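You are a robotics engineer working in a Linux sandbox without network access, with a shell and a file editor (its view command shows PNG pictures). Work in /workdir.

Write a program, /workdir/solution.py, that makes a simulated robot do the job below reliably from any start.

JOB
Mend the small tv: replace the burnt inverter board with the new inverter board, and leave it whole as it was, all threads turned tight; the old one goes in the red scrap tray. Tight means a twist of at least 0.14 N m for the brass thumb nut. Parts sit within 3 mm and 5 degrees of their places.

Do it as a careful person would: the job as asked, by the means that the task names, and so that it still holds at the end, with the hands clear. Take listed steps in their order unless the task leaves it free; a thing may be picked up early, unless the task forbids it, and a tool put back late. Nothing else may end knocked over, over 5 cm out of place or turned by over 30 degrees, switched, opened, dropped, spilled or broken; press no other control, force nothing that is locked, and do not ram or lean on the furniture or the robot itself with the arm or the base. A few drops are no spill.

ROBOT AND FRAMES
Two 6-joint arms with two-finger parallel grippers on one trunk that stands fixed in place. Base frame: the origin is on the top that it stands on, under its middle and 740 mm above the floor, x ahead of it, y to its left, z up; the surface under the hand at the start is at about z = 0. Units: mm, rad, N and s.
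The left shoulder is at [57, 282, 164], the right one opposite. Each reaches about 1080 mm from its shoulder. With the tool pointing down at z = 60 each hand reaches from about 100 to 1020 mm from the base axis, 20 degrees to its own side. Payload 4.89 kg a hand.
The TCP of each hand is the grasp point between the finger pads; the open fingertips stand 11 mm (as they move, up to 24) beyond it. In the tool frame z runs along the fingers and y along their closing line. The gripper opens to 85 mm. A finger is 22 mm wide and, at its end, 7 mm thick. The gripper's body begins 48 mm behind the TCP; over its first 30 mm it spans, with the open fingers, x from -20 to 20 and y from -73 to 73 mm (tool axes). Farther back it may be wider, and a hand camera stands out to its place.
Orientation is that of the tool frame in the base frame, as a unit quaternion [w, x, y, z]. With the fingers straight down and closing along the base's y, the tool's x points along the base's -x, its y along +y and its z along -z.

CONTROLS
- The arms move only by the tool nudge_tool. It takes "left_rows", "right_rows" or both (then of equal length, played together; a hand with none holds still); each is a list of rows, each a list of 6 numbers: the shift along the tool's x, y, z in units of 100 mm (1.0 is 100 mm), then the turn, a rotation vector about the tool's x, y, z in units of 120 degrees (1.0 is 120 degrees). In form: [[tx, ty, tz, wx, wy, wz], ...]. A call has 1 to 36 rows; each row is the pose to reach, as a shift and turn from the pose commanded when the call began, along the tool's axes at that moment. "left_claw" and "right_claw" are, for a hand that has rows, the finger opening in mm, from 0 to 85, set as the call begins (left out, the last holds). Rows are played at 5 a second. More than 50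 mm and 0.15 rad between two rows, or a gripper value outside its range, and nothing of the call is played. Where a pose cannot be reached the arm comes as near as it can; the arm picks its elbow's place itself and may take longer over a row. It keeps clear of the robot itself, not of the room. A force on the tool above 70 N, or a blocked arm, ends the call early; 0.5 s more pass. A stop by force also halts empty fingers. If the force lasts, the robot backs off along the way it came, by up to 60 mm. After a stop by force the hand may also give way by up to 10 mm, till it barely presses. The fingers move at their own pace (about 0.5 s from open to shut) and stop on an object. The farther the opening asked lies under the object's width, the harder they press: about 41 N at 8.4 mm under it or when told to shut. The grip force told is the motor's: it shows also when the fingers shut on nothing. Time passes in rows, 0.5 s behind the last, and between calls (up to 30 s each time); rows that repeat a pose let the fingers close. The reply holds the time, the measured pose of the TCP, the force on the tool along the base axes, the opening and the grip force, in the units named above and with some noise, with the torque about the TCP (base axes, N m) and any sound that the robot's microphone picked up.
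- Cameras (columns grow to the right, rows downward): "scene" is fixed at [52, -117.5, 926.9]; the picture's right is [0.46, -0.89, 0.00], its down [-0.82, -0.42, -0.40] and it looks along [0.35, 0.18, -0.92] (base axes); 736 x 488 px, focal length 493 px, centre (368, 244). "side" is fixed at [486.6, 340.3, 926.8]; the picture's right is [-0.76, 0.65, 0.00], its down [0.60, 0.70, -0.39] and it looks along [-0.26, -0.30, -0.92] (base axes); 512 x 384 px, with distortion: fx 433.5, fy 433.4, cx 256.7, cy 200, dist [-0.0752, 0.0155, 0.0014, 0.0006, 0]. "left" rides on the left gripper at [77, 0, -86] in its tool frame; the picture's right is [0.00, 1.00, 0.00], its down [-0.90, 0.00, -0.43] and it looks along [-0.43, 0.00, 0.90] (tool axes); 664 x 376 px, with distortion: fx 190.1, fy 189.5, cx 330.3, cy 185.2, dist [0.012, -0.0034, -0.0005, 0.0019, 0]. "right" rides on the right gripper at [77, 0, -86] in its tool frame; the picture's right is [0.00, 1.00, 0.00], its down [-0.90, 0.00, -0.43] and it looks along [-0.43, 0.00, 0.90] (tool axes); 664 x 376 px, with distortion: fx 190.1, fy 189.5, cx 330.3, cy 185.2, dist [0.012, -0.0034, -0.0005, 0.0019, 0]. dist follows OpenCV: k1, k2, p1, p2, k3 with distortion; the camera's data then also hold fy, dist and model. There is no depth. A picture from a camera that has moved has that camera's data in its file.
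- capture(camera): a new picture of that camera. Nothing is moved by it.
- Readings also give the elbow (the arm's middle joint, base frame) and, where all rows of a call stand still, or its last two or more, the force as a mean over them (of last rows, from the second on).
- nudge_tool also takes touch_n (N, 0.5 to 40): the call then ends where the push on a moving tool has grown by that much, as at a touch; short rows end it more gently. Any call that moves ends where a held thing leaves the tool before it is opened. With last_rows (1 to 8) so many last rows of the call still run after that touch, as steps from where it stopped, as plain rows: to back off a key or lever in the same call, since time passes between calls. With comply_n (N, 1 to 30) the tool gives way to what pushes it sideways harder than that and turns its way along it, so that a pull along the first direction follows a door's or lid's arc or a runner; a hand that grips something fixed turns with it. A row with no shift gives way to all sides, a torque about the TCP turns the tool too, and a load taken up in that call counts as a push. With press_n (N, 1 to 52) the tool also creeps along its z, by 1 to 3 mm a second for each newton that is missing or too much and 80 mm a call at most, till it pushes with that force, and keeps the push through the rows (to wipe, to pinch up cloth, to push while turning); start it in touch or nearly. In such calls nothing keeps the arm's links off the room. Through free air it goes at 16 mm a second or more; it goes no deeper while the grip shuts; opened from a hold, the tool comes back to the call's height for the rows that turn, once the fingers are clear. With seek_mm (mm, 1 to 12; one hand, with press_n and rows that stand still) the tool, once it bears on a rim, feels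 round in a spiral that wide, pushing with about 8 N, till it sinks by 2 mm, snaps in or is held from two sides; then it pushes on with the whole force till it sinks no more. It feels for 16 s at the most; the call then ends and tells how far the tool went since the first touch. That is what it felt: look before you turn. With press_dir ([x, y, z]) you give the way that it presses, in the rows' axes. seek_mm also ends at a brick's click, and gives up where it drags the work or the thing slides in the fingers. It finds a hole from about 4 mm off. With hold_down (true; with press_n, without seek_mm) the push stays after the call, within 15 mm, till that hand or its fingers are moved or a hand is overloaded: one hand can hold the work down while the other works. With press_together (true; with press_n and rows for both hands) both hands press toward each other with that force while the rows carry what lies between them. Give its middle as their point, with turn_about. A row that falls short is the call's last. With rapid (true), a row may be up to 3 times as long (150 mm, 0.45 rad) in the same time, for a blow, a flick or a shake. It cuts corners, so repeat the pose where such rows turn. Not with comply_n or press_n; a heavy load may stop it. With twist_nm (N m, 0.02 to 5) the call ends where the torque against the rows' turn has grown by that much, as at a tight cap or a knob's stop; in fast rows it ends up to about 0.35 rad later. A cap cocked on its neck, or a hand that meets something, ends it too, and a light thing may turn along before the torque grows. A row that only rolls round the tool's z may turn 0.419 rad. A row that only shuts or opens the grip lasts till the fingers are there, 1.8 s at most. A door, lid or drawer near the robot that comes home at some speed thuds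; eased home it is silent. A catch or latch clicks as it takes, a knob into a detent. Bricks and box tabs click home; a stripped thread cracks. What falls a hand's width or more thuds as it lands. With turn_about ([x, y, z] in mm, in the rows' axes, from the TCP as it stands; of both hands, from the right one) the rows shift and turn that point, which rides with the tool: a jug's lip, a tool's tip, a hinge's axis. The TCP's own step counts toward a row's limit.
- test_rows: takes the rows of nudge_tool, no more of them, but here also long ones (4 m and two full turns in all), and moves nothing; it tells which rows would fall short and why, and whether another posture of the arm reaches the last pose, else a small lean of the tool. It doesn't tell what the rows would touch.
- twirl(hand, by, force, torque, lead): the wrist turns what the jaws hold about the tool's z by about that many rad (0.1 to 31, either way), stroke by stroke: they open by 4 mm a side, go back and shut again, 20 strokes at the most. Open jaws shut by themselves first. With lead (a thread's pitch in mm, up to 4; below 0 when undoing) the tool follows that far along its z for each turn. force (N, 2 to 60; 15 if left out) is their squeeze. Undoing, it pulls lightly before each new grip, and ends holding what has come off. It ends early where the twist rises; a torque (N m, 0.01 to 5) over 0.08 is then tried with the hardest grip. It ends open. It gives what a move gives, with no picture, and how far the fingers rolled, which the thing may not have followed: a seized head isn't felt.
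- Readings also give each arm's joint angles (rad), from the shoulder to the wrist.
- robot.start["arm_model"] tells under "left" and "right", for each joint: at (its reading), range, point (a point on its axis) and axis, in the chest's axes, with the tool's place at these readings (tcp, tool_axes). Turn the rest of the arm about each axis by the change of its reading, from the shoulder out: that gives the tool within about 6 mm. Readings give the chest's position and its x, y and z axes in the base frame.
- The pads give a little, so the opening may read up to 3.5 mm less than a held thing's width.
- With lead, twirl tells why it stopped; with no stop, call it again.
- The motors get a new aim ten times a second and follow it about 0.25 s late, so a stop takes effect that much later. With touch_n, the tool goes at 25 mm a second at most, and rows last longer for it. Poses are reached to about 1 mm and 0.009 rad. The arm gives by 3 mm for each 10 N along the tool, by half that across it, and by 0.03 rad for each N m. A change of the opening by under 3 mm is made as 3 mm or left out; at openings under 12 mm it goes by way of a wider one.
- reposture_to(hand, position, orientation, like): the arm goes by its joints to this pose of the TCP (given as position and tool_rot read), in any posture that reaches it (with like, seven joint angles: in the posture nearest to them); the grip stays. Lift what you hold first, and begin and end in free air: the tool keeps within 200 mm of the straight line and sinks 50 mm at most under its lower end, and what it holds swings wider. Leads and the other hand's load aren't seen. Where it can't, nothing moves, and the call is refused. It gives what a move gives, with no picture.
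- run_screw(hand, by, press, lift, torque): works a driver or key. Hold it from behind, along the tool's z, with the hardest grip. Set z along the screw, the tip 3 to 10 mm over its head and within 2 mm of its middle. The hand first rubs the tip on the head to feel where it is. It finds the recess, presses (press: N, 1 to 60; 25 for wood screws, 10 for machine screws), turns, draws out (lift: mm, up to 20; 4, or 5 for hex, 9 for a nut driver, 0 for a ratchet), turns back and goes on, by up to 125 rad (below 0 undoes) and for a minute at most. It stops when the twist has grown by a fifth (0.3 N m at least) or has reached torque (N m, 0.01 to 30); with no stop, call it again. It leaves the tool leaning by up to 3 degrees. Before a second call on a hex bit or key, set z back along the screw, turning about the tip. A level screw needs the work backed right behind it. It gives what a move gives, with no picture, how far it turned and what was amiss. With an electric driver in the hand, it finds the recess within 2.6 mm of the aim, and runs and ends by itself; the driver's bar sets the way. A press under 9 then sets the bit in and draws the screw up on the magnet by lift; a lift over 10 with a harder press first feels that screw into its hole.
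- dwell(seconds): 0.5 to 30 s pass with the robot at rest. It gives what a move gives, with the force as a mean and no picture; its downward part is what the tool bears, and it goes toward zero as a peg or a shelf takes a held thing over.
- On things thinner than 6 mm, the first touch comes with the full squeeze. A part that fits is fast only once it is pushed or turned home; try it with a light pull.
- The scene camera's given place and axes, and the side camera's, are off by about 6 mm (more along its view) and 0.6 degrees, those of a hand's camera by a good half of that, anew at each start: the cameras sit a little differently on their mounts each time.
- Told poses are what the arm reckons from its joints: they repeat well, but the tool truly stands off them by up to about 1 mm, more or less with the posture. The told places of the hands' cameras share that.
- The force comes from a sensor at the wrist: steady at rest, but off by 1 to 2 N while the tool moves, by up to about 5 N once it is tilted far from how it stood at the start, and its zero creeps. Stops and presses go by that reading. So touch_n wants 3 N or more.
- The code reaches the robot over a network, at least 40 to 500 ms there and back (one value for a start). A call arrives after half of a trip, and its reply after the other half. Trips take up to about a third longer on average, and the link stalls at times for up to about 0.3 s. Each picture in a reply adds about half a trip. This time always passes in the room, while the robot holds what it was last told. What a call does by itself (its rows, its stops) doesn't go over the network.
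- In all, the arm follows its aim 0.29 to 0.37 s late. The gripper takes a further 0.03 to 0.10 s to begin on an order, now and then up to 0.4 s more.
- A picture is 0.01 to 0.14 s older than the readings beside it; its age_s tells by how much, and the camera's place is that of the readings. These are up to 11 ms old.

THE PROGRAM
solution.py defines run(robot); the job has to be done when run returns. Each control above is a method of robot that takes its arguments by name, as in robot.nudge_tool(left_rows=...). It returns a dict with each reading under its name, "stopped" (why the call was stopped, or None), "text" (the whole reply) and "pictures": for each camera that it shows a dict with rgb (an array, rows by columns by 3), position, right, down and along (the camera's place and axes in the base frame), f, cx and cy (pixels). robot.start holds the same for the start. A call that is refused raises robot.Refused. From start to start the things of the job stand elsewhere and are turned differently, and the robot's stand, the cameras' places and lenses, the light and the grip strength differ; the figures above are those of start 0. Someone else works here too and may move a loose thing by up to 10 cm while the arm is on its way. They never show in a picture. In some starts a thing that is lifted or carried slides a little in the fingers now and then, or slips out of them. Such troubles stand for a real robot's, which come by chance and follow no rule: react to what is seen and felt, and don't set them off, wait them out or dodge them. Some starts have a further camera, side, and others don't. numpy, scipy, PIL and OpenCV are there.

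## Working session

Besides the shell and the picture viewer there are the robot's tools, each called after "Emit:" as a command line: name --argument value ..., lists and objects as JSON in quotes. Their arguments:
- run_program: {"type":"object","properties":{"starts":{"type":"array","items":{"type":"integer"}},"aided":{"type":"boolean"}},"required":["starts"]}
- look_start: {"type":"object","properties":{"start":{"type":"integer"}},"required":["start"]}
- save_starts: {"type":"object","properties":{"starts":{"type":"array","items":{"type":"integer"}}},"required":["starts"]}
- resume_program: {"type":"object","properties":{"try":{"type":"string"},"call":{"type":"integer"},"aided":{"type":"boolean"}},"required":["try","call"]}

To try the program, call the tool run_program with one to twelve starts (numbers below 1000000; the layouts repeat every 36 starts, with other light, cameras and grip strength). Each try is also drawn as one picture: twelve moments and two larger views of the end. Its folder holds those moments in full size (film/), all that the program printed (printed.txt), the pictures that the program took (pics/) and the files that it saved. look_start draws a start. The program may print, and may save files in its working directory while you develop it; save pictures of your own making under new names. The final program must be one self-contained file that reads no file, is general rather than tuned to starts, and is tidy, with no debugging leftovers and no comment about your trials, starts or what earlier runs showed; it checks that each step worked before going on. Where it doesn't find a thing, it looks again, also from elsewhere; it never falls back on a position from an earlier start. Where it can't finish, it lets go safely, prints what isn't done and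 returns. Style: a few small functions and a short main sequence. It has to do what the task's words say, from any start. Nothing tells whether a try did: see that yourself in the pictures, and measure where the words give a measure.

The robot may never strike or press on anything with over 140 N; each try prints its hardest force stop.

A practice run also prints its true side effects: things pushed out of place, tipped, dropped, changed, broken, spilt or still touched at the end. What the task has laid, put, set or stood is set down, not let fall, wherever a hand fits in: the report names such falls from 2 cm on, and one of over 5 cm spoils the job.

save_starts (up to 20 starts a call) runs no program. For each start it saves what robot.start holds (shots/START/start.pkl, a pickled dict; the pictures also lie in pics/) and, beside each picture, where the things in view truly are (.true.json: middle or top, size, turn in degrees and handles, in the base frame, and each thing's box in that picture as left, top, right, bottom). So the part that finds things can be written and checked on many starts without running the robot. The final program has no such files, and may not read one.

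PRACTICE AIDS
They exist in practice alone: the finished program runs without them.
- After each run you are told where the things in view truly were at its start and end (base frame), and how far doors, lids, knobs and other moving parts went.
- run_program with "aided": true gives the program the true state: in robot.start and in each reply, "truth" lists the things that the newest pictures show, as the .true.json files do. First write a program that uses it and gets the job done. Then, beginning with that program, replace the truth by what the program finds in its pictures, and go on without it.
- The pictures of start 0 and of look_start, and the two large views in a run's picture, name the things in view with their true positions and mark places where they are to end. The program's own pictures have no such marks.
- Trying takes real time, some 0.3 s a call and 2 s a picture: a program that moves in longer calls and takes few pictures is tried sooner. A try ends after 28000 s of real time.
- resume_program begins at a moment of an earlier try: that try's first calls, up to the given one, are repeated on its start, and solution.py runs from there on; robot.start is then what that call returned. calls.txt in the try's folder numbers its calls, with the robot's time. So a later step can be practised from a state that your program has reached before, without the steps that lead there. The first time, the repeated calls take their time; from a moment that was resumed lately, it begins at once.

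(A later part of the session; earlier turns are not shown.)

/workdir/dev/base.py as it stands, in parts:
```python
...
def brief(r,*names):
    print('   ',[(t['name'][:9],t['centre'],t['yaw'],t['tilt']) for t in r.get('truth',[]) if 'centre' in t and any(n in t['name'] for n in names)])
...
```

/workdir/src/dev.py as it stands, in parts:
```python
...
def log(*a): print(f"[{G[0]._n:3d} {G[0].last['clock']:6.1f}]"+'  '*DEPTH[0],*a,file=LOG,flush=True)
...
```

Emit:
run_program --starts '[36,37,38,39,40,41,42,43]' --aided true

```text
start 36: the program ran to its end; ended at 669 s after 198 calls; force stops 0; side effects: none; picture: runs/019_start36/film.png
truly, at the start (base frame, mm): small television middle [320.0, -55.0, 32.0], turned -98.0 degrees; new inverter board middle [108.0, 137.0, 7.0], turned 31.0 degrees; insulating frame middle [270.0, -47.0, 46.0], turned -98.0 degrees; steel cover middle [270.0, -47.0, 59.0], turned -98.0 degrees; brass thumb nut middle [278.0, 4.0, 61.0], turned -98.0 degrees; brass thumb nut middle [263.0, -99.0, 61.0], turned -98.0 degrees; burnt inverter board middle [270.0, -47.0, 44.0], turned -98.0 degrees; red scrap tray top [386.0, 283.0, 4.0], turned 88.0 degrees; leaflet middle [608.0, 73.0, 133.0], turned -97.0 degrees; red scrap tray middle [386.0, 283.0, 13.0], turned 88.0 degrees
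truly, at the end (base frame, mm): small television middle [318.0, -54.0, 32.0], turned -99.0 degrees; new inverter board middle [108.0, 137.0, 7.0], turned 31.0 degrees; insulating frame middle [269.0, -46.0, 46.0], turned -98.0 degrees; steel cover middle [178.0, -172.0, 18.0], turned 81.0 degrees; brass thumb nut middle [184.0, 28.0, 7.0], turned 126.0 degrees; brass thumb nut middle [169.0, -53.0, 7.0], turned 118.0 degrees; burnt inverter board middle [269.0, -46.0, 44.0], turned -98.0 degrees; red scrap tray top [386.0, 283.0, 4.0], turned 88.0 degrees
Stopped: the steel cover was not where it had been. Not done: taking off the steel cover; taking off the insulating frame; putting the burnt board in the tray; mounting the new board; mounting the insulating frame; mounting the steel cover; fastening a thumb nut; fastening a thumb nut.
clock 669.3
real 737 {'nudge_tool': (89, 169), 'capture': (59, 64), 'test_rows': (44, 19), 'twirl': (6, 473)}

start 37: the program ran to its end; ended at 778 s after 240 calls; force stops 0; side effects: iv frame is still touched; picture: runs/019_start37/film.png
truly, at the start (base frame, mm): small television middle [250.0, -216.0, 32.0], turned -87.0 degrees; new inverter board middle [225.0, 151.0, 7.0], turned 98.0 degrees; insulating frame middle [201.0, -219.0, 46.0], turned -87.0 degrees; steel cover middle [201.0, -219.0, 59.0], turned -87.0 degrees; brass thumb nut middle [197.0, -167.0, 61.0], turned -87.0 degrees; brass thumb nut middle [204.0, -271.0, 61.0], turned -87.0 degrees; burnt inverter board middle [201.0, -219.0, 44.0], turned -87.0 degrees; red scrap tray top [400.0, 263.0, 4.0], turned -80.0 degrees; leaflet middle [576.0, -150.0, 133.0], turned -76.0 degrees; red scrap tray middle [400.0, 263.0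, 13.0], turned -80.0 degrees
truly, at the end (base frame, mm): small television middle [250.0, -215.0, 32.0], turned -87.0 degrees; new inverter board middle [200.0, -219.0, 44.0], turned -87.0 degrees; insulating frame middle [199.0, -217.0, 228.0], turned -87.0 degrees; steel cover middle [332.0, 38.0, 6.0], turned -39.0 degrees; brass thumb nut middle [158.0, -9.0, 7.0], turned -61.0 degrees; brass thumb nut middle [229.0, -2.0, 7.0], turned -52.0 degrees; burnt inverter board middle [399.0, 264.0, 11.0], turned -80.0 degrees; red scrap tray top [400.0, 263.0, 4.0], turned -80.0 degrees; leaflet middle [576.0, -150.0, 133.0], turned -76.0 degrees
Stopped: the insulating frame did not come to rest at its place. Not done: mounting the insulating frame; mounting the steel cover; fastening a thumb nut; fastening a thumb nut.
clock 777.5
real 851 {'nudge_tool': (151, 328), 'capture': (53, 46), 'test_rows': (30, 7), 'twirl': (6, 459)}

start 38: the program ran to its end; ended at 315 s after 269 calls; force stops 0; side effects: none; picture: runs/019_start38/film.png
truly, at the start (base frame, mm): small television middle [277.0, -138.0, 32.0], turned -34.0 degrees; new inverter board middle [138.0, 198.0, 7.0], turned 117.0 degrees; insulating frame middle [250.0, -179.0, 46.0], turned -34.0 degrees; steel cover middle [250.0, -179.0, 59.0], turned -34.0 degrees; brass thumb nut middle [206.0, -150.0, 61.0], turned -34.0 degrees; brass thumb nut middle [293.0, -208.0, 61.0], turned -34.0 degrees; burnt inverter board middle [250.0, -179.0, 44.0], turned -34.0 degrees; red scrap tray top [402.0, 168.0, 4.0], turned -88.0 degrees; leaflet middle [624.0, -6.0, 133.0], turned -90.0 degrees; red scrap tray middle [402.0, 168.0, 13.0], turned -88.0 degrees
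truly, at the end (base frame, mm): small television middle [277.0, -137.0, 32.0], turned -34.0 degrees; new inverter board middle [138.0, 198.0, 7.0], turned 117.0 degrees; insulating frame middle [249.0, -179.0, 46.0], turned -34.0 degrees; steel cover middle [249.0, -179.0, 59.0], turned -34.0 degrees; brass thumb nut middle [80.0, -327.0, 7.0], turned -67.0 degrees; brass thumb nut middle [293.0, -208.0, 61.0], turned -34.0 degrees; burnt inverter board middle [249.0, -179.0, 44.0], turned -34.0 degrees; red scrap tray top [402.0, 168.0, 4.0], turned -88.0 degrees
Stopped: the thumb nut is out of reach. Not done: taking off the thumb nut; taking off the thumb nut; taking off the steel cover; taking off the insulating frame; putting the burnt board in the tray; mounting the new board; mounting the insulating frame; mounting the steel cover; fastening a thumb nut; fastening a thumb nut.
clock 314.5
real 447 {'nudge_tool': (46, 63), 'capture': (21, 28), 'test_rows': (199, 114), 'twirl': (3, 238)}

start 39: the program ran to its end; ended at 807 s after 272 calls; force stops 0; side effects: none; picture: runs/019_start39/film.png
truly, at the start (base frame, mm): small television middle [240.0, -138.0, 32.0], turned -90.0 degrees; new inverter board middle [323.0, 279.0, 7.0], turned 158.0 degrees; insulating frame middle [190.0, -138.0, 46.0], turned -90.0 degrees; steel cover middle [190.0, -138.0, 59.0], turned -90.0 degrees; brass thumb nut middle [190.0, -86.0, 61.0], turned -90.0 degrees; brass thumb nut middle [190.0, -190.0, 61.0], turned -90.0 degrees; burnt inverter board middle [190.0, -138.0, 44.0], turned -90.0 degrees; red scrap tray top [498.0, 232.0, 4.0], turned -98.0 degrees; leaflet middle [557.0, -107.0, 133.0], turned -94.0 degrees; red scrap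 tray middle [498.0, 232.0, 13.0], turned -98.0 degrees
truly, at the end (base frame, mm): small television middle [240.0, -137.0, 32.0], turned -90.0 degrees; new inverter board middle [214.0, -142.0, 53.0], turned -115.0 degrees; insulating frame middle [107.0, 118.0, 8.0], turned 33.0 degrees; steel cover middle [258.0, 112.0, 6.0], turned -37.0 degrees; brass thumb nut middle [179.0, 75.0, 7.0], turned -51.0 degrees; brass thumb nut middle [241.0, -360.0, 7.0], turned -68.0 degrees; burnt inverter board middle [192.0, -137.0, 46.0], turned -90.0 degrees; red scrap tray top [498.0, 232.0, 4.0], turned -98.0 degrees; leaflet middle [557.0, -107.0, 133.0], turned -94.0 degrees; red scrap tray middle [498.0, 232.0, 13.0], turned -98.0 degrees
Stopped: the new board was not where it had been. Not done: mounting the new board; mounting the insulating frame; mounting the steel cover; fastening a thumb nut; fastening a thumb nut.
clock 807.1
real 887 {'nudge_tool': (148, 308), 'capture': (71, 66), 'test_rows': (47, 12), 'twirl': (6, 484)}

start 40: the program ran to its end; ended at 805 s after 301 calls; force stops 0; side effects: none; picture: runs/019_start40/film.png
truly, at the start (base frame, mm): small television middle [192.0, -2.0, 32.0], turned -95.0 degrees; new inverter board middle [-46.0, 160.0, 7.0], turned 73.0 degrees; insulating frame middle [142.0, 3.0, 46.0], turned -95.0 degrees; steel cover middle [142.0, 3.0, 59.0], turned -95.0 degrees; brass thumb nut middle [147.0, 55.0, 61.0], turned -95.0 degrees; brass thumb nut middle [138.0, -49.0, 61.0], turned -95.0 degrees; burnt inverter board middle [142.0, 3.0, 44.0], turned -95.0 degrees; red scrap tray top [277.0, 360.0, 4.0], turned -98.0 degrees; leaflet middle [469.0, 131.0, 133.0], turned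 -88.0 degrees
truly, at the end (base frame, mm): small television middle [191.0, 0.0, 32.0], turned -96.0 degrees; new inverter board middle [141.0, 4.0, 44.0], turned -96.0 degrees; insulating frame middle [297.0, -329.0, 8.0], turned 27.0 degrees; steel cover middle [297.0, -329.0, 21.0], turned 27.0 degrees; brass thumb nut middle [50.0, 130.0, 7.0], turned 114.0 degrees; brass thumb nut middle [191.0, -217.0, 7.0], turned -68.0 degrees; burnt inverter board middle [298.0, 358.0, 11.0], turned 83.0 degrees; red scrap tray top [277.0, 360.0, 4.0], turned -98.0 degrees
Stopped: the insulating frame was not where it had been. Not done: mounting the insulating frame; mounting the steel cover; fastening a thumb nut; fastening a thumb nut.
clock 804.9
real 874 {'nudge_tool': (135, 263), 'capture': (79, 86), 'test_rows': (81, 29), 'twirl': (6, 481)}

start 41: the program ran to its end; ended at 1209 s after 468 calls; force stops 0; side effects: none; picture: runs/019_start41/film.png
truly, at the start (base frame, mm): small television middle [200.0, -96.0, 32.0], turned -80.0 degrees; new inverter board middle [-83.0, 266.0, 7.0], turned -21.0 degrees; insulating frame middle [150.0, -105.0, 46.0], turned -80.0 degrees; steel cover middle [150.0, -105.0, 59.0], turned -80.0 degrees; brass thumb nut middle [141.0, -54.0, 61.0], turned -80.0 degrees; brass thumb nut middle [160.0, -156.0, 61.0], turned -80.0 degrees; red scrap tray top [227.0, 224.0, 4.0], turned -66.0 degrees; leaflet middle [468.0, 65.0, 133.0], turned -90.0 degrees; red scrap tray middle [227.0, 224.0, 13.0], turned -66.0 degrees
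truly, at the end (base frame, mm): small television middle [149.0, 14.0, 32.0], turned -70.0 degrees; new inverter board middle [103.0, -2.0, 44.0], turned -70.0 degrees; insulating frame middle [103.0, -2.0, 46.0], turned -70.0 degrees; steel cover middle [316.0, -323.0, 6.0], turned 28.0 degrees; brass thumb nut middle [81.0, 183.0, 7.0], turned -143.0 degrees; brass thumb nut middle [211.0, -318.0, 7.0], turned -69.0 degrees; burnt inverter board middle [204.0, 297.0, 11.0], turned -84.0 degrees; red scrap tray top [203.0, 308.0, 4.0], turned -85.0 degrees; red scrap tray middle [203.0, 308.0, 13.0], turned -85.0 degrees; leaflet middle [468.0, 65.0, 133.0], turned -90.0 degrees
Stopped: the steel cover is nowhere to be seen. Not done: mounting the steel cover; fastening a thumb nut; fastening a thumb nut.
clock 1208.8
real 1099 {'nudge_tool': (204, 430), 'capture': (145, 124), 'test_rows': (113, 42), 'twirl': (6, 460)}

start 42: the program ran to its end; ended at 951 s after 340 calls; force stops 0; side effects: none; picture: runs/019_start42/film.png
truly, at the start (base frame, mm): small television middle [245.0, -158.0, 32.0], turned -66.0 degrees; new inverter board middle [154.0, 212.0, 7.0], turned -43.0 degrees; insulating frame middle [199.0, -178.0, 46.0], turned -66.0 degrees; steel cover middle [199.0, -178.0, 59.0], turned -66.0 degrees; brass thumb nut middle [178.0, -131.0, 61.0], turned -66.0 degrees; brass thumb nut middle [221.0, -226.0, 61.0], turned -66.0 degrees; red scrap tray top [384.0, 269.0, 4.0], turned -90.0 degrees; leaflet middle [589.0, -81.0, 133.0], turned -101.0 degrees; red scrap tray middle [384.0, 269.0, 13.0], turned -90.0 degrees
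truly, at the end (base frame, mm): small television middle [244.0, -157.0, 32.0], turned -66.0 degrees; new inverter board middle [198.0, -179.0, 44.0], turned -66.0 degrees; insulating frame middle [199.0, -177.0, 46.0], turned -66.0 degrees; steel cover middle [369.0, 8.0, 6.0], turned -39.0 degrees; brass thumb nut middle [148.0, 35.0, 7.0], turned -59.0 degrees; brass thumb nut middle [383.0, -90.0, 7.0], turned -45.0 degrees; burnt inverter board middle [383.0, 269.0, 11.0], turned -89.0 degrees; red scrap tray top [384.0, 269.0, 4.0], turned -90.0 degrees; leaflet middle [589.0, -81.0, 133.0], turned -101.0 degrees; red scrap tray middle [384.0, 269.0, 13.0], turned -90.0 degrees
Stopped: the steel cover was not where it had been. Not done: mounting the steel cover; fastening a thumb nut; fastening a thumb nut.
clock 950.7
real 928 {'nudge_tool': (156, 295), 'capture': (100, 103), 'test_rows': (78, 33), 'twirl': (6, 476)}

start 43: the program ran to its end; ended at 1047 s after 258 calls; force stops 0; side effects: none; picture: runs/019_start43/film.png
truly, at the start (base frame, mm): small television middle [286.0, -107.0, 32.0], turned -124.0 degrees; new inverter board middle [192.0, 216.0, 7.0], turned 96.0 degrees; insulating frame middle [245.0, -79.0, 46.0], turned -124.0 degrees; steel cover middle [245.0, -79.0, 59.0], turned -124.0 degrees; brass thumb nut middle [275.0, -36.0, 61.0], turned -124.0 degrees; brass thumb nut middle [216.0, -122.0, 61.0], turned -124.0 degrees; burnt inverter board middle [245.0, -79.0, 44.0], turned -124.0 degrees; red scrap tray top [355.0, 274.0, 4.0], turned 120.0 degrees; leaflet middle [588.0, -27.0, 133.0], turned -90.0 degrees; red scrap tray middle [355.0, 274.0, 13.0], turned 120.0 degrees
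truly, at the end (base frame, mm): small television middle [285.0, -106.0, 32.0], turned -125.0 degrees; new inverter board middle [244.0, -77.0, 44.0], turned -124.0 degrees; insulating frame middle [244.0, -78.0, 46.0], turned -125.0 degrees; steel cover middle [245.0, -77.0, 59.0], turned -125.0 degrees; brass thumb nut middle [273.0, -34.0, 61.0], turned -40.0 degrees; brass thumb nut middle [214.0, -120.0, 61.0], turned -42.0 degrees; burnt inverter board middle [356.0, 275.0, 11.0], turned -60.0 degrees; red scrap tray top [355.0, 274.0, 4.0], turned 120.0 degrees; leaflet middle [588.0, -27.0, 133.0], turned -90.0 degrees
The TV is mended.
clock 1047.2
real 1177 {'nudge_tool': (140, 277), 'capture': (67, 59), 'test_rows': (39, 6), 'twirl': (12, 825)}
```

```bash
cd /workdir/runs; cat > ../src/brief.sh <<'EOF'
#!/bin/sh
# brief.sh run from to
sed 's/  */ /g; s/stopped in row \([0-9]*\) (left hand): the force on the tool changed.*/TOUCH/; s/clock: .*left_joint angles[^|]*|//' /workdir/runs/$1/log.txt | awk -v a=${2:-0} -v b=${3:-9999} '{n=$0; sub(/^\[ */,"",n); n=n+0; if(n>=a&&n<=b) print}' | grep -v "look -> hand\|\] X \|best_fit none\|!! \(bring\|fasten\)" | cut -c1-${W:-230}
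EOF
chmod +x ../src/brief.sh; ../src/brief.sh 019_start36 85 140; echo; ../src/brief.sh 019_start38 36 75
```

```text
[ 85 498.3] choose_grasp -> G[ 0. 0. 24. 0. 0. 0.] on_table
[ 85 498.3] pick steel cover[ 211.5 -235. 85.4 24.1 0. 0. ] G[ 0. 0. 24. 0. 0. 0.] 
[ 87 501.3] spot -> False steel cover[ 211.5 -235. 85.4 24.1 0. 0. ] true [178.0, -172.0, 18.0] 81.0 tilt 31 agree 0.00
[ 87 501.3] find steel cover[ 211.5 -235. 85.4 24.1 0. 0. ] 
[ 90 506.1] spot -> True steel cover[ 179.4 -172.7 0. 81.2 0. 0. ] true [178.0, -172.0, 18.0] 81.0 tilt 31 agree 0.54
[ 90 506.1] !! pick Trouble the steel cover was not where it had been
[ 90 506.1] recover 
[ 92 509.4] set_opening -> 80.5 80.5
[ 95 510.7] choose_grasp -> G[ 0. 0. 24. 0. 0. 0.] on_table
[ 95 510.7] pick steel cover[ 179.4 -172.7 0. 81.2 0. 0. ] G[ 0. 0. 24. 0. 0. 0.] 
[ 97 517.0] spot -> False steel cover[ 179.4 -172.7 0. 81.2 0. 0. ] true [178.0, -172.0, 18.0] 81.0 tilt 31 agree 0.00
[ 97 517.0] find steel cover[ 179.4 -172.7 0. 81.2 0. 0. ] 
[100 523.4] spot -> False steel cover[ 179.4 -172.7 0. 81.2 0. 0. ] true [178.0, -172.0, 18.0] 81.0 tilt 31 agree 0.00
[103 528.4] spot -> True steel cover[ 181.2 -169.9 0. 86.7 0. 0. ] true [178.0, -172.0, 18.0] 81.0 tilt 31 agree 0.58
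[103 528.4] !! pick Trouble the steel cover was not where it had been
[103 528.4] recover 
[105 531.5] set_opening -> 80.5 80.5
[108 532.9] choose_grasp -> G[ 0. 0. 24. 0. 0. 0.] on_table
[108 532.9] pick steel cover[ 181.2 -169.9 0. 86.7 0. 0. ] G[ 0. 0. 24. 0. 0. 0.] 
[110 536.2] spot -> False steel cover[ 181.2 -169.9 0. 86.7 0. 0. ] true [178.0, -172.0, 18.0] 81.0 tilt 31 agree 0.00
[110 536.2] find steel cover[ 181.2 -169.9 0. 86.7 0. 0. ] 
[113 542.7] spot -> False steel cover[ 181.2 -169.9 0. 86.7 0. 0. ] true [178.0, -172.0, 18.0] 81.0 tilt 31 agree 0.00
[116 547.8] spot -> True steel cover[ 184.8 -171. 0. 81.6 0. 0. ] true [178.0, -172.0, 18.0] 81.0 tilt 31 agree 0.59
[116 547.8] !! pick Trouble the steel cover was not where it had been
[116 547.8] recover 
[118 551.0] set_opening -> 80.5 80.5
[121 552.3] choose_grasp -> G[ 0. 0. 24. 0. 0. 0.] on_table
[121 552.3] pick steel cover[ 184.8 -171. 0. 81.6 0. 0. ] G[ 0. 0. 24. 0. 0. 0.] 
[123 555.4] spot -> False steel cover[ 184.8 -171. 0. 81.6 0. 0. ] true [178.0, -172.0, 18.0] 81.0 tilt 31 agree 0.00
[123 555.4] find steel cover[ 184.8 -171. 0. 81.6 0. 0. ] 
[126 561.7] spot -> False steel cover[ 184.8 -171. 0. 81.6 0. 0. ] true [178.0, -172.0, 18.0] 81.0 tilt 31 agree 0.00
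[129 567.1] spot -> True steel cover[ 184.3 -170.9 0. 81.6 0. 0. ] true [178.0, -172.0, 18.0] 81.0 tilt 31 agree 0.57
[129 567.1] !! pick Trouble the steel cover was not where it had been
[129 567.1] recover 
[131 570.4] set_opening -> 80.5 80.5
[134 571.8] choose_grasp -> G[ 0. 0. 24. 0. 0. 0.] on_table
[134 571.8] pick steel cover[ 184.3 -170.9 0. 81.6 0. 0. ] G[ 0. 0. 24. 0. 0. 0.] 
[136 575.0] spot -> False steel cover[ 184.3 -170.9 0. 81.6 0. 0. ] true [178.0, -172.0, 18.0] 81.0 tilt 31 agree 0.00
[136 575.0] find steel cover[ 184.3 -170.9 0. 81.6 0. 0. ] 
[139 581.3] spot -> False steel cover[ 184.3 -170.9 0. 81.6 0. 0. ] true [178.0, -172.0, 18.0] 81.0 tilt 31 agree 0.00

[ 37 244.3] feel -> 110.0 True at [ 206.2 -150.1 109.7 85.4 0. 0.5] F [-0.3, 0.3, -0.2] 
[ 38 244.3] put thumb nut[ 207.3 -150.8 54.8 -33.6 0. 0. ] on_table 
[ 40 250.6] nudge {} [ 201.2 -275.9 109.8 -68. 0.1 0.1]  left_elbow: [145.1, 195.0, 513.9] | right_position: [254.7, -158.3, 679.7] | right_tool_rot: [-0.001, -0.258, 0.966, 0.0] | right_force: [0.4, -0.6, 0.0] | right_moment: [0.
[ 40 250.6] !! hover Trouble the left hand did not get where it was sent: stopped in row 24 (left hand): the held thing left the tool; the commanded pose is now the measured one
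[ 40 250.6] !! put Trouble the left hand did not get where it was sent: stopped in row 24 (left hand): the held thing left the tool; the commanded pose is now the measured one
[ 40 250.6] recover 
[ 41 251.5] set_opening -> 12 12.1
[ 43 252.9] set_opening -> 24.1 24.2
[ 46 253.9] choose_grasp -> G[ 0. 0. 27.2 0. 0. 0. ] on_table
[ 46 253.9] pick thumb nut[ 201.4 -275.7 82.8 -68. 0. 0. ] G[ 0. 0. 27.2 0. 0. 0. ] 
[ 48 255.9] spot -> False thumb nut[ 201.4 -275.7 82.8 -68. 0. 0. ] true [293.0, -208.0, 61.0] -34.0 tilt 0 agree 0.00
[ 48 255.9] find thumb nut[ 201.4 -275.7 82.8 -68. 0. 0. ] 
[ 51 257.4] spot -> False thumb nut[ 201.4 -275.7 82.8 -68. 0. 0. ] true [293.0, -208.0, 61.0] -34.0 tilt 0 agree 0.00
[ 54 261.4] spot -> True thumb nut[ 82.2 -327.8 0. -68.2 0. 0. ] true [80.0, -327.0, 7.0] -67.0 tilt 180 agree 0.80
[ 54 261.4] !! pick Trouble the thumb nut was not where it had been
[ 54 261.4] recover 
[ 56 263.2] set_opening -> 46.7 46.8
```

View /workdir/runs/019_start36/film.png

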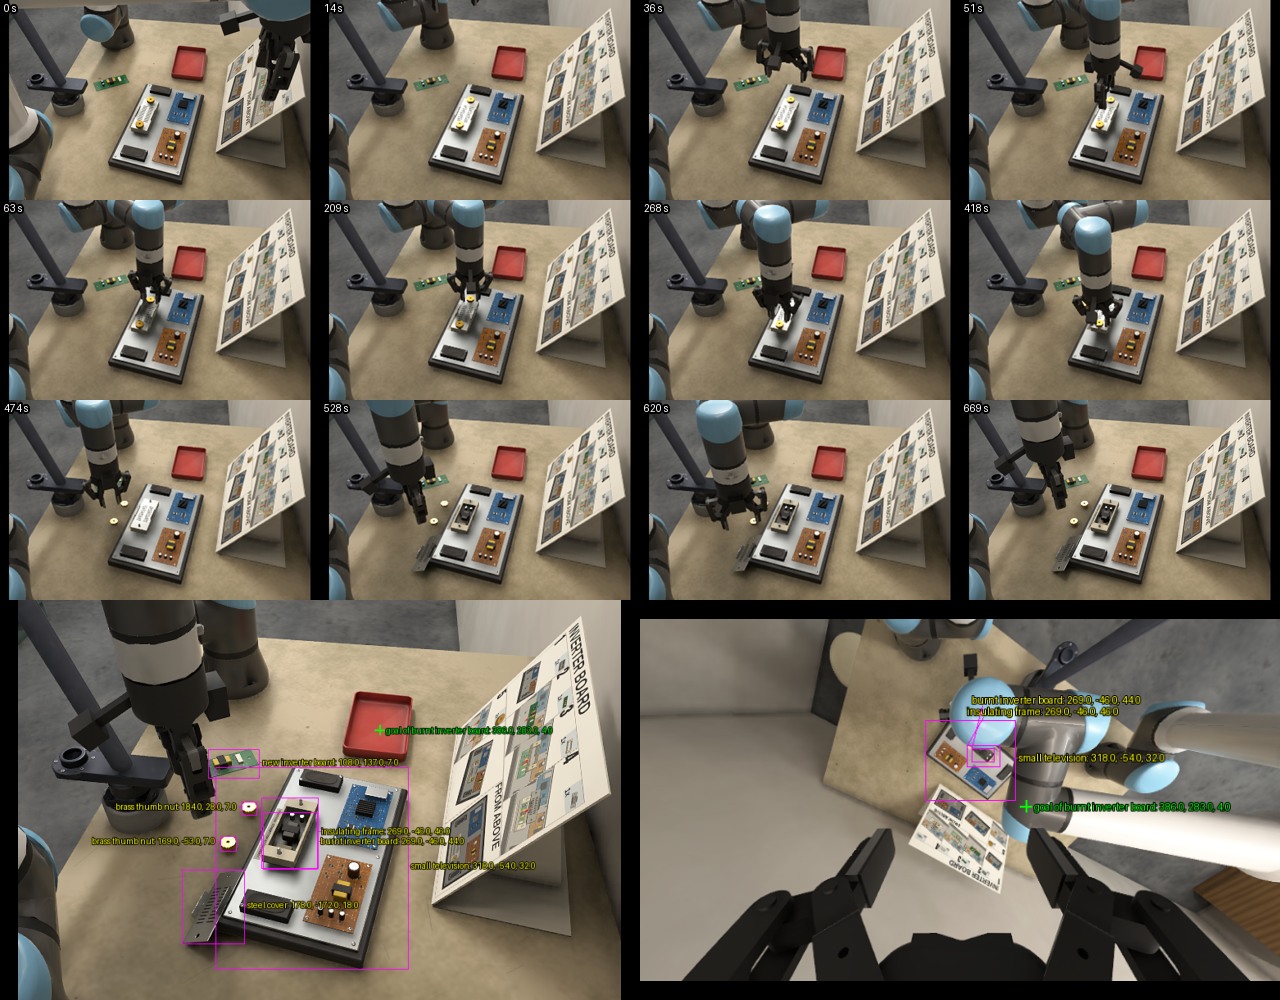

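```bash
cd /workdir/runs; W=200 ../src/brief.sh 019_start36 72 84; echo; grep -h "left the tool" 019_*/log.txt | grep hover | cut -c1-150; grep -c "left the tool" 019_*/log.txt; echo; W=200 ../src/brief.sh 019_start39 112 165
```

```text
[ 73 481.4] feel -> 77.6 True at [269.3 -46.6 77.9 -98. -0. -0.2] F [0.3, 0.8, 0.8] 
[ 74 482.8] set_opening -> 40 50.0
[ 76 486.0] feel -> 110.0 True at [269.1 -46.1 109.8 -98. -0. -0.2] F [0.3, 0.6, -0.6] 
[ 77 486.0] put steel cover[269.4 -46.2 53.6 -97.8 0. 0. ] on_table 
[ 79 493.3] nudge {} [ 211.5 -235. 109.4 24.1 -0. 0. ]  left_elbow: [141.0, 225.0, 532.9] | right_position: [254.6, -158.2, 679.9] | right_tool_rot: [0.002, -0.258, 0.966, 0.0] | right_force: [0.3, -0
[ 79 493.3] !! hover Trouble the left hand did not get where it was sent: stopped in row 25 (left hand): the held thing left the tool; the commanded pose is now the measured one
[ 79 493.3] !! put Trouble the left hand did not get where it was sent: stopped in row 25 (left hand): the held thing left the tool; the commanded pose is now the measured one
[ 79 493.3] recover 
[ 80 494.6] set_opening -> 40 40.5
[ 82 496.9] set_opening -> 52.5 52.5

[ 79  493.3]     !! hover Trouble the left hand did not get where it was sent: stopped in row 25 (left hand): the held thing left the tool; the comman
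[ 40  250.6]     !! hover Trouble the left hand did not get where it was sent: stopped in row 24 (left hand): the held thing left the tool; the comman
019_start36/log.txt:2
019_start37/log.txt:0
019_start38/log.txt:2
019_start39/log.txt:2
019_start40/log.txt:1
019_start41/log.txt:1
019_start42/log.txt:0
019_start43/log.txt:0

[112 543.0] nudge {'touch_n': 12} [ 188.8 -137.4 89.1 -89.5 0. 0. ]  left_elbow: [117.2, 289.8, 564.7] | right_position: [255.1, -158.2, 679.5] | right_tool_rot: [0.001, -0.257, 0.966, 0.0] | right_fo
[112 543.0] feel -> 110.0 False at [ 188.8 -137.4 89.1 -89.5 0. 0. ] F [-0.5, 0.4, 1.2] stopped in row 6 (left hand): the held thing left the tool; the comman
[113 543.0] put burnt board[ 189.3 -137.5 37. -89.6 0. 0. ] in_tray 
[116 551.4] held burnt board[498. 228.9 82.4 82. 0. 0.2] G[ 0. -0. 27.5 0. -0. 0. ] true [190.0, -137.0, 44.0] -90.0 tilt 0
[116 551.4] spot -> True scrap tray[496.3 232.4 0. 82. 0. 0. ] true [498.0, 232.0, 13.0] -98.0 tilt 0 agree 0.95
[116 551.4] hover -> [496.3 232.4 31.5 82. -0. 0. ]
[118 558.3] feel -> 23.5 False at [496.6 232.3 28.3 82. 0.2 -0. ] F [-0.8, -0.3, 2.3] TOUCH
[120 559.8] set_opening -> 40 40.1
[121 561.6] bring new board[324.1 277.6 0. 157.9 0. 0. ] on_studs 
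[123 561.6] choose_grasp -> G[ 0. 0. 27.5 180. 0. 0. ] on_table
[123 561.6] pick new board[324.1 277.6 0. 157.9 0. 0. ] G[ 0. 0. 27.5 180. 0. 0. ] 
[125 566.8] spot -> True new board[322.3 280. 0. 158. 0. 0. ] true [323.0, 279.0, 7.0] 158.0 tilt 0 agree 0.89
[127 572.5] feel -> 27.5 True at [322.5 279.9 27.5 -22. -0.1 0. ] F [-0.2, -1.0, 0.7] 
[128 573.7] set_opening -> 16 25.9
[130 578.2] feel -> 110.0 True at [322.1 279.8 110.1 -22. -0.1 0. ] F [-0.7, 0.0, 0.5] 
[131 578.2] put new board[322.3 280. 0. 158. 0. 0. ] on_table 
[134 581.2] held new board[316.8 285.2 82.9 88.8 0.1 -0.2] G[ 0.6 -0.7 27. 179.9 0.1 -0. ] true [317.0, 285.0, 90.0] 88.0 tilt 0
[134 581.2] hover -> [317.9 286.7 27. -91.6 0.1 -0. ]
[136 587.8] feel -> 19.0 False at [318. 287. 27.1 -91.8 0. 0.2] F [-0.1, -0.3, 1.9] TOUCH
[138 589.3] set_opening -> 40 40.1
[141 591.1] choose_grasp -> G[ 0. 0. 27.5 0. 0. 0. ] on_studs
[141 591.1] pick new board[317.4 286.3 0.1 88.3 0.1 -0.2] G[ 0. 0. 27.5 0. 0. 0. ] 
[143 596.9] spot -> True new board[316.5 286.1 0. 88.3 0. 0. ] true [318.0, 286.0, 7.0] 88.0 tilt 0 agree 0.90
[145 602.6] feel -> 27.5 True at [316.4 286.2 27.8 88.2 0.2 0.1] F [-0.5, 0.5, 0.8] 
[146 603.9] set_opening -> 16 25.9
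[148 608.3] feel -> 110.0 True at [315.9 285.7 110.2 88.2 -0.2 0.4] F [-0.9, 0.0, 0.4] 
[149 608.3] put new board[316.5 286.1 0. 88.3 0. 0. ] on_studs 
[152 615.5] held new board[ 188.8 -137.4 74.2 -89.1 0.1 -0.2] G[ 0.7 0.8 34.3 -0.4 -0.1 0. ] true [190.0, -138.0, 81.0] -89.0 tilt 0
[152 615.5] spot -> True TV[ 189.1 -137.6 0. -89.7 0. 0. ] true [240.0, -137.0, 32.0] -90.0 tilt 0 agree 0.93
[152 615.5] hover -> [ 190. -138.3 71.3 -90.1 -0.1 0. ]
[154 618.9] feel -> 63.3 False at [ 190.7 -138.4 99.2 -89.8 -0.1 -0.1] F [-0.5, 1.0, 1.3] TOUCH
[155 623.0] nudge {'press_n': 6, 'seek_mm': 3} [ 190.1 -138.2 87. -90.5 0.6 -0. ]  left_elbow: [119.1, 287.0, 563.1] | right_position: [255.1, -158.2, 679.5] | right_tool_rot: [0.001, -0.257, 0.966, 0
[156 624.1] feel -> 63.3 False at [ 190.1 -138.2 87. -90.5 0.6 -0. ] F [-0.9, -0.4, 1.8] TOUCH
[156 624.1] !! put Trouble the new board did not come to rest at its place
[156 624.1] recover 
[157 625.2] set_opening -> 16 25.9
[158 626.4] put new board[ 188.8 -137.4 74.2 -89.1 0.1 -0.2] on_studs 
[161 627.5] held new board[ 189.2 -137.6 74.9 -89.6 -0.1 -0.1] G[ 0.4 0.7 34.6 -0.4 0. -0. ] true [190.0, -138.0, 82.0] -90.0 tilt 0
[161 627.5] spot -> True TV[ 189.2 -137.5 0. -89.7 0. 0. ] true [240.0, -137.0, 32.0] -90.0 tilt 0 agree 0.94
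[161 627.5] hover -> [ 189.9 -137.8 71.6 -90.1 0. -0. ]
[163 631.0] feel -> 63.6 False at [ 190.1 -138. 98.5 -90. -0. -0.2] F [-0.7, 0.6, -0.1] TOUCH
[164 636.8] nudge {'press_n': 6, 'seek_mm': 3} [ 189.5 -136.1 86.9 -90.4 -0.7 0.1]  left_elbow: [116.9, 291.9, 565.0] | right_position: [255.1, -158.2, 679.5] | right_tool_rot: [0.001, -0.257, 0.966, 
[165 638.0] feel -> 63.6 False at [ 189.5 -136.2 86.9 -90.4 -0.6 0.1] F [-1.0, -1.3, 1.5] TOUCH
[165 638.0] !! put Trouble the new board did not come to rest at its place
[165 638.0] recover 
```

```bash
cd /workdir/runs; W=180 ../src/brief.sh 019_start37 150 200; echo;  W=180 ../src/brief.sh 019_start40 76 125
```

```text
[152 613.0] held insulating frame[ 198.8 -218.2 85.2 -86.5 -3.7 0.2] G[ 2.4 1.2 25.4 0. 3.7 0. ] true [200.0, -218.0, 86.0] -86.0 tilt 1
[152 613.0] spot -> True TV[ 200.9 -219.2 0. -86.4 0. 0. ] true [250.0, -215.0, 32.0] -87.0 tilt 0 agree 0.93
[152 613.0] hover -> [ 202.2 -221.5 64. -86.3 3.7 0. ]
[154 616.4] feel -> 56.0 False at [ 201.8 -221.8 98.4 -86.4 3.5 0. ] F [-0.5, -0.1, -0.2] TOUCH
[155 622.1] nudge {'press_n': 6, 'seek_mm': 3} [ 201. -219.8 70.3 -86.8 2.5 -0.2]  left_elbow: [143.0, 215.0, 527.0] | right_position: [254.6, -158.8, 680.9] | right_tool_rot: [-0.
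[156 623.4] feel -> 56.0 False at [ 201. -219.9 70.3 -86.8 2.5 -0.2] F [-0.8, -0.2, 0.1] TOUCH
[156 623.4] !! put Trouble the insulating frame did not come to rest at its place
[156 623.4] recover 
[157 624.4] set_opening -> 40 50.0
[158 625.6] put insulating frame[ 198.8 -218.2 85.2 -86.5 -3.7 0.2] on_studs 
[161 626.8] held insulating frame[ 201.3 -229.4 85.8 -86. 0.2 0.1] G[-7.4 1.4 24.2 -0.2 3.5 0. ] true [202.0, -219.0, 86.0] -86.0 tilt 1
[161 626.8] spot -> True TV[ 201.1 -219.2 0. -86.4 0. 0. ] true [250.0, -215.0, 32.0] -87.0 tilt 0 agree 0.94
[161 626.8] hover -> [ 202.1 -211.8 62.8 -86.6 3.5 0. ]
[163 630.3] feel -> 54.8 False at [ 201.8 -211.9 96.9 -86.7 3.8 0. ] F [-0.9, 0.0, -0.3] TOUCH
[164 647.7] nudge {'press_n': 6, 'seek_mm': 3} [ 204.5 -212.1 96.3 -86.1 3.5 0.2]  left_elbow: [139.0, 227.9, 535.0] | right_position: [254.6, -158.8, 680.9] | right_tool_rot: [-0.
[165 648.9] feel -> 54.8 False at [ 204.6 -212.6 96.3 -86.4 3.5 0. ] F [-0.7, 0.0, 0.3] TOUCH
[165 648.9] !! put Trouble the insulating frame did not come to rest at its place
[165 648.9] recover 
[166 649.9] set_opening -> 40 50.0
[167 650.9] put insulating frame[ 201.3 -229.4 85.8 -86. 0.2 0.1] on_studs 
[170 652.1] held insulating frame[ 202.1 -218.9 85.9 -86.5 0.2 -0.2] G[-7.4 1.4 24.2 -0.2 3.5 0. ] true [203.0, -209.0, 86.0] -87.0 tilt 0
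[170 652.1] spot -> True TV[ 201. -218.9 0. -86.5 0. 0. ] true [250.0, -215.0, 32.0] -87.0 tilt 0 agree 0.92
[170 652.1] hover -> [ 201.9 -211.4 62.8 -86.7 3.5 0. ]
[172 655.7] feel -> 54.8 False at [ 203.1 -211.9 96.3 -86.7 3.7 -0.2] F [-0.8, 0.2, 0.8] TOUCH
[173 665.6] nudge {'press_n': 6, 'seek_mm': 3} [ 202.4 -206.7 75.3 -86.8 3.3 -0.3]  left_elbow: [141.0, 224.0, 532.0] | right_position: [254.6, -158.9, 680.9] | right_tool_rot: [-0
[174 666.8] feel -> 54.8 False at [ 202.4 -207.2 74.4 -86.8 3.3 -0.3] F [-0.7, -0.1, -0.5] TOUCH
[174 666.8] !! put Trouble the insulating frame did not come to rest at its place
[174 666.8] recover 
[175 667.8] set_opening -> 40 50.0
[176 669.0] put insulating frame[ 202.1 -218.9 85.9 -86.5 0.2 -0.2] on_studs 
[179 670.2] held insulating frame[ 200.7 -219.2 86.2 -86.6 0.1 0. ] G[-7.4 1.4 24.2 -0.2 3.5 0. ] true [202.0, -210.0, 86.0] -87.0 tilt 3
[179 670.2] spot -> True TV[ 200.8 -219.1 0. -86.4 0. 0. ] true [250.0, -215.0, 32.0] -87.0 tilt 0 agree 0.93
[179 670.2] hover -> [ 201.8 -211.7 62.8 -86.6 3.5 0. ]
[181 673.6] feel -> 54.8 False at [ 201.4 -211.3 97.4 -86.8 3.6 0. ] F [-1.2, -0.4, -0.3] TOUCH
[182 682.6] nudge {'press_n': 6, 'seek_mm': 3} [ 201.6 -206.2 73.6 -86.2 2.1 -0.3]  left_elbow: [141.1, 227.0, 534.2] | right_position: [254.6, -158.8, 680.9] | right_tool_rot: [-0
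[183 683.8] feel -> 54.8 False at [ 201.8 -206.4 73.1 -86.4 2.2 -0.2] F [-1.4, 0.0, -0.6] TOUCH
[183 683.8] !! put Trouble the insulating frame did not come to rest at its place
[183 683.8] recover 
[184 684.8] set_opening -> 40 50.0
[185 686.0] put insulating frame[ 200.7 -219.2 86.2 -86.6 0.1 0. ] on_studs 
[188 687.2] held insulating frame[ 200.5 -218.9 86.7 -86.6 0.2 0.1] G[-7.4 1.4 24.2 -0.2 3.5 0. ] true [201.0, -209.0, 88.0] -87.0 tilt 2
[188 687.2] spot -> True TV[ 200.8 -218.9 0. -86.4 0. 0. ] true [250.0, -215.0, 32.0] -87.0 tilt 0 agree 0.93
[188 687.2] hover -> [ 201.8 -211.5 62.8 -86.6 3.5 0. ]
[190 690.7] feel -> 54.8 False at [ 201.3 -211.7 95.9 -87. 3.6 0.2] F [-1.0, -0.1, -0.5] TOUCH
[191 698.2] nudge {'press_n': 6, 'seek_mm': 3} [ 201.6 -206.2 72.9 -87. 2. -0.2]  left_elbow: [140.9, 225.9, 534.0] | right_position: [254.6, -158.8, 680.9] | right_tool_rot: [-0.0
[192 699.5] feel -> 54.8 False at [ 201.7 -206.5 72.6 -87. 2. -0.2] F [-1.1, 0.2, 0.0] TOUCH
[192 699.5] !! put Trouble the insulating frame did not come to rest at its place
[192 699.5] recover 
[193 700.5] set_opening -> 40 50.0
[194 701.7] put insulating frame[ 200.5 -218.9 86.7 -86.6 0.2 0.1] on_studs 
[197 702.9] held insulating frame[ 199.8 -210.2 87.3 -86.2 -2.2 0.2] G[ 1.9 1.4 22.6 -0.3 5.9 -0. ] true [201.0, -209.0, 87.0] -87.0 tilt 2
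[197 702.9] spot -> True TV[ 201. -219. 0. -86.4 0. 0. ] true [250.0, -215.0, 32.0] -87.0 tilt 0 agree 0.92
[197 702.9] hover -> [ 202.5 -220.9 61.2 -86.7 5.9 -0. ]
[199 706.6] feel -> 53.2 False at [ 202.8 -221. 94.3 -87. 5.9 0.1] F [-0.8, -0.1, 0.4] TOUCH
[200 713.5] nudge {'press_n': 6, 'seek_mm': 3} [ 200.4 -220.2 68.4 -86.9 5.8 -0. ]  left_elbow: [145.1, 205.1, 520.9] | right_position: [254.6, -158.8, 680.9] | right_tool_rot: [-0

[ 76 479.2] nudge {'touch_n': 12} [140.7 4.1 98.7 -95.2 -0.2 0. ]  left_elbow: [53.1, 418.1, 589.0] | right_position: [254.9, -158.2, 679.9] | right_tool_rot: [0.0, -0.257, 0.966, 
[ 76 479.2] feel -> 110.0 False at [140.7 4.1 98.7 -95.2 -0.2 0. ] F [-0.7, -0.5, 0.1] stopped in row 5 (left hand): the held thing left the tool; the comman
[ 77 479.2] put steel cover[140.4 4.3 53.6 -95.4 0. 0. ] on_table 
[ 80 486.5] held steel cover[ 285.6 -236.8 85.5 29.5 -0. 0.5] G[ 0. 0. 24. -0. 0. -0.] true [141.0, 4.0, 59.0] -95.0 tilt 0
[ 80 486.5] hover -> [ 286.3 -237.1 24. 29.5 0. 0. ]
[ 82 494.3] feel -> 16.0 False at [ 286.2 -237.3 22.4 29.5 0. -0.1] F [-0.4, -0.3, 1.6] TOUCH
[ 84 496.2] set_opening -> 68 68.3
[ 85 498.1] bring insulating frame[140.4 4.3 38.6 -95.4 0. 0. ] on_table 
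[ 87 498.1] choose_grasp -> G[ 0. 0. 24.5 0. 0. 0. ] on_table
[ 87 498.1] pick insulating frame[140.4 4.3 38.6 -95.4 0. 0. ] G[ 0. 0. 24.5 0. 0. 0. ] 
[ 89 505.0] spot -> True TV[140.5 4.7 0. -95.4 0. 0. ] true [191.0, 0.0, 32.0] -96.0 tilt 0 agree 0.94
[ 91 510.0] feel -> 63.1 True at [140.8 4.8 62.9 -95.5 -0.3 -0.2] F [-0.7, -0.6, 0.7] 
[ 92 511.3] set_opening -> 40 50.1
[ 94 514.8] feel -> 110.0 True at [140.5 5.3 110.2 -95.5 -0.3 -0.2] F [-0.9, -0.6, -0.5] 
[ 95 514.8] put insulating frame[140.5 4.7 38.6 -95.4 0. 0. ] on_table 
[ 98 522.5] held insulating frame[ 296.3 -327.9 84.4 26.9 -0.1 0.4] G[ 0. 0. 24.5 -0. 0. 0. ] true [296.0, -328.0, 92.0] 27.0 tilt 1
[ 98 522.5] hover -> [ 296.1 -328.7 24.5 26.8 0. 0. ]
[100 529.9] feel -> 16.5 False at [ 296.4 -328.8 24.6 26.9 -0.1 0.1] F [-1.0, -0.4, 0.5] TOUCH
[102 531.9] set_opening -> 68 68.0
[103 533.9] bring burnt board[140.5 4.7 37. -95.4 0. 0. ] in_tray 
[121 533.9] choose_grasp -> G[ 0. 0. 27.5 0. 0. 0. ] in_tray
[121 533.9] pick burnt board[140.5 4.7 37. -95.4 0. 0. ] G[ 0. 0. 27.5 0. 0. 0. ] 
[123 546.5] spot -> True TV[140.5 4.3 0. -95.4 0. 0. ] true [191.0, 0.0, 32.0] -96.0 tilt 0 agree 0.93
[125 551.6] feel -> 64.5 True at [140.6 4.2 64.3 -95.3 -0.2 -0.1] F [-1.0, -0.4, 0.7] 
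```

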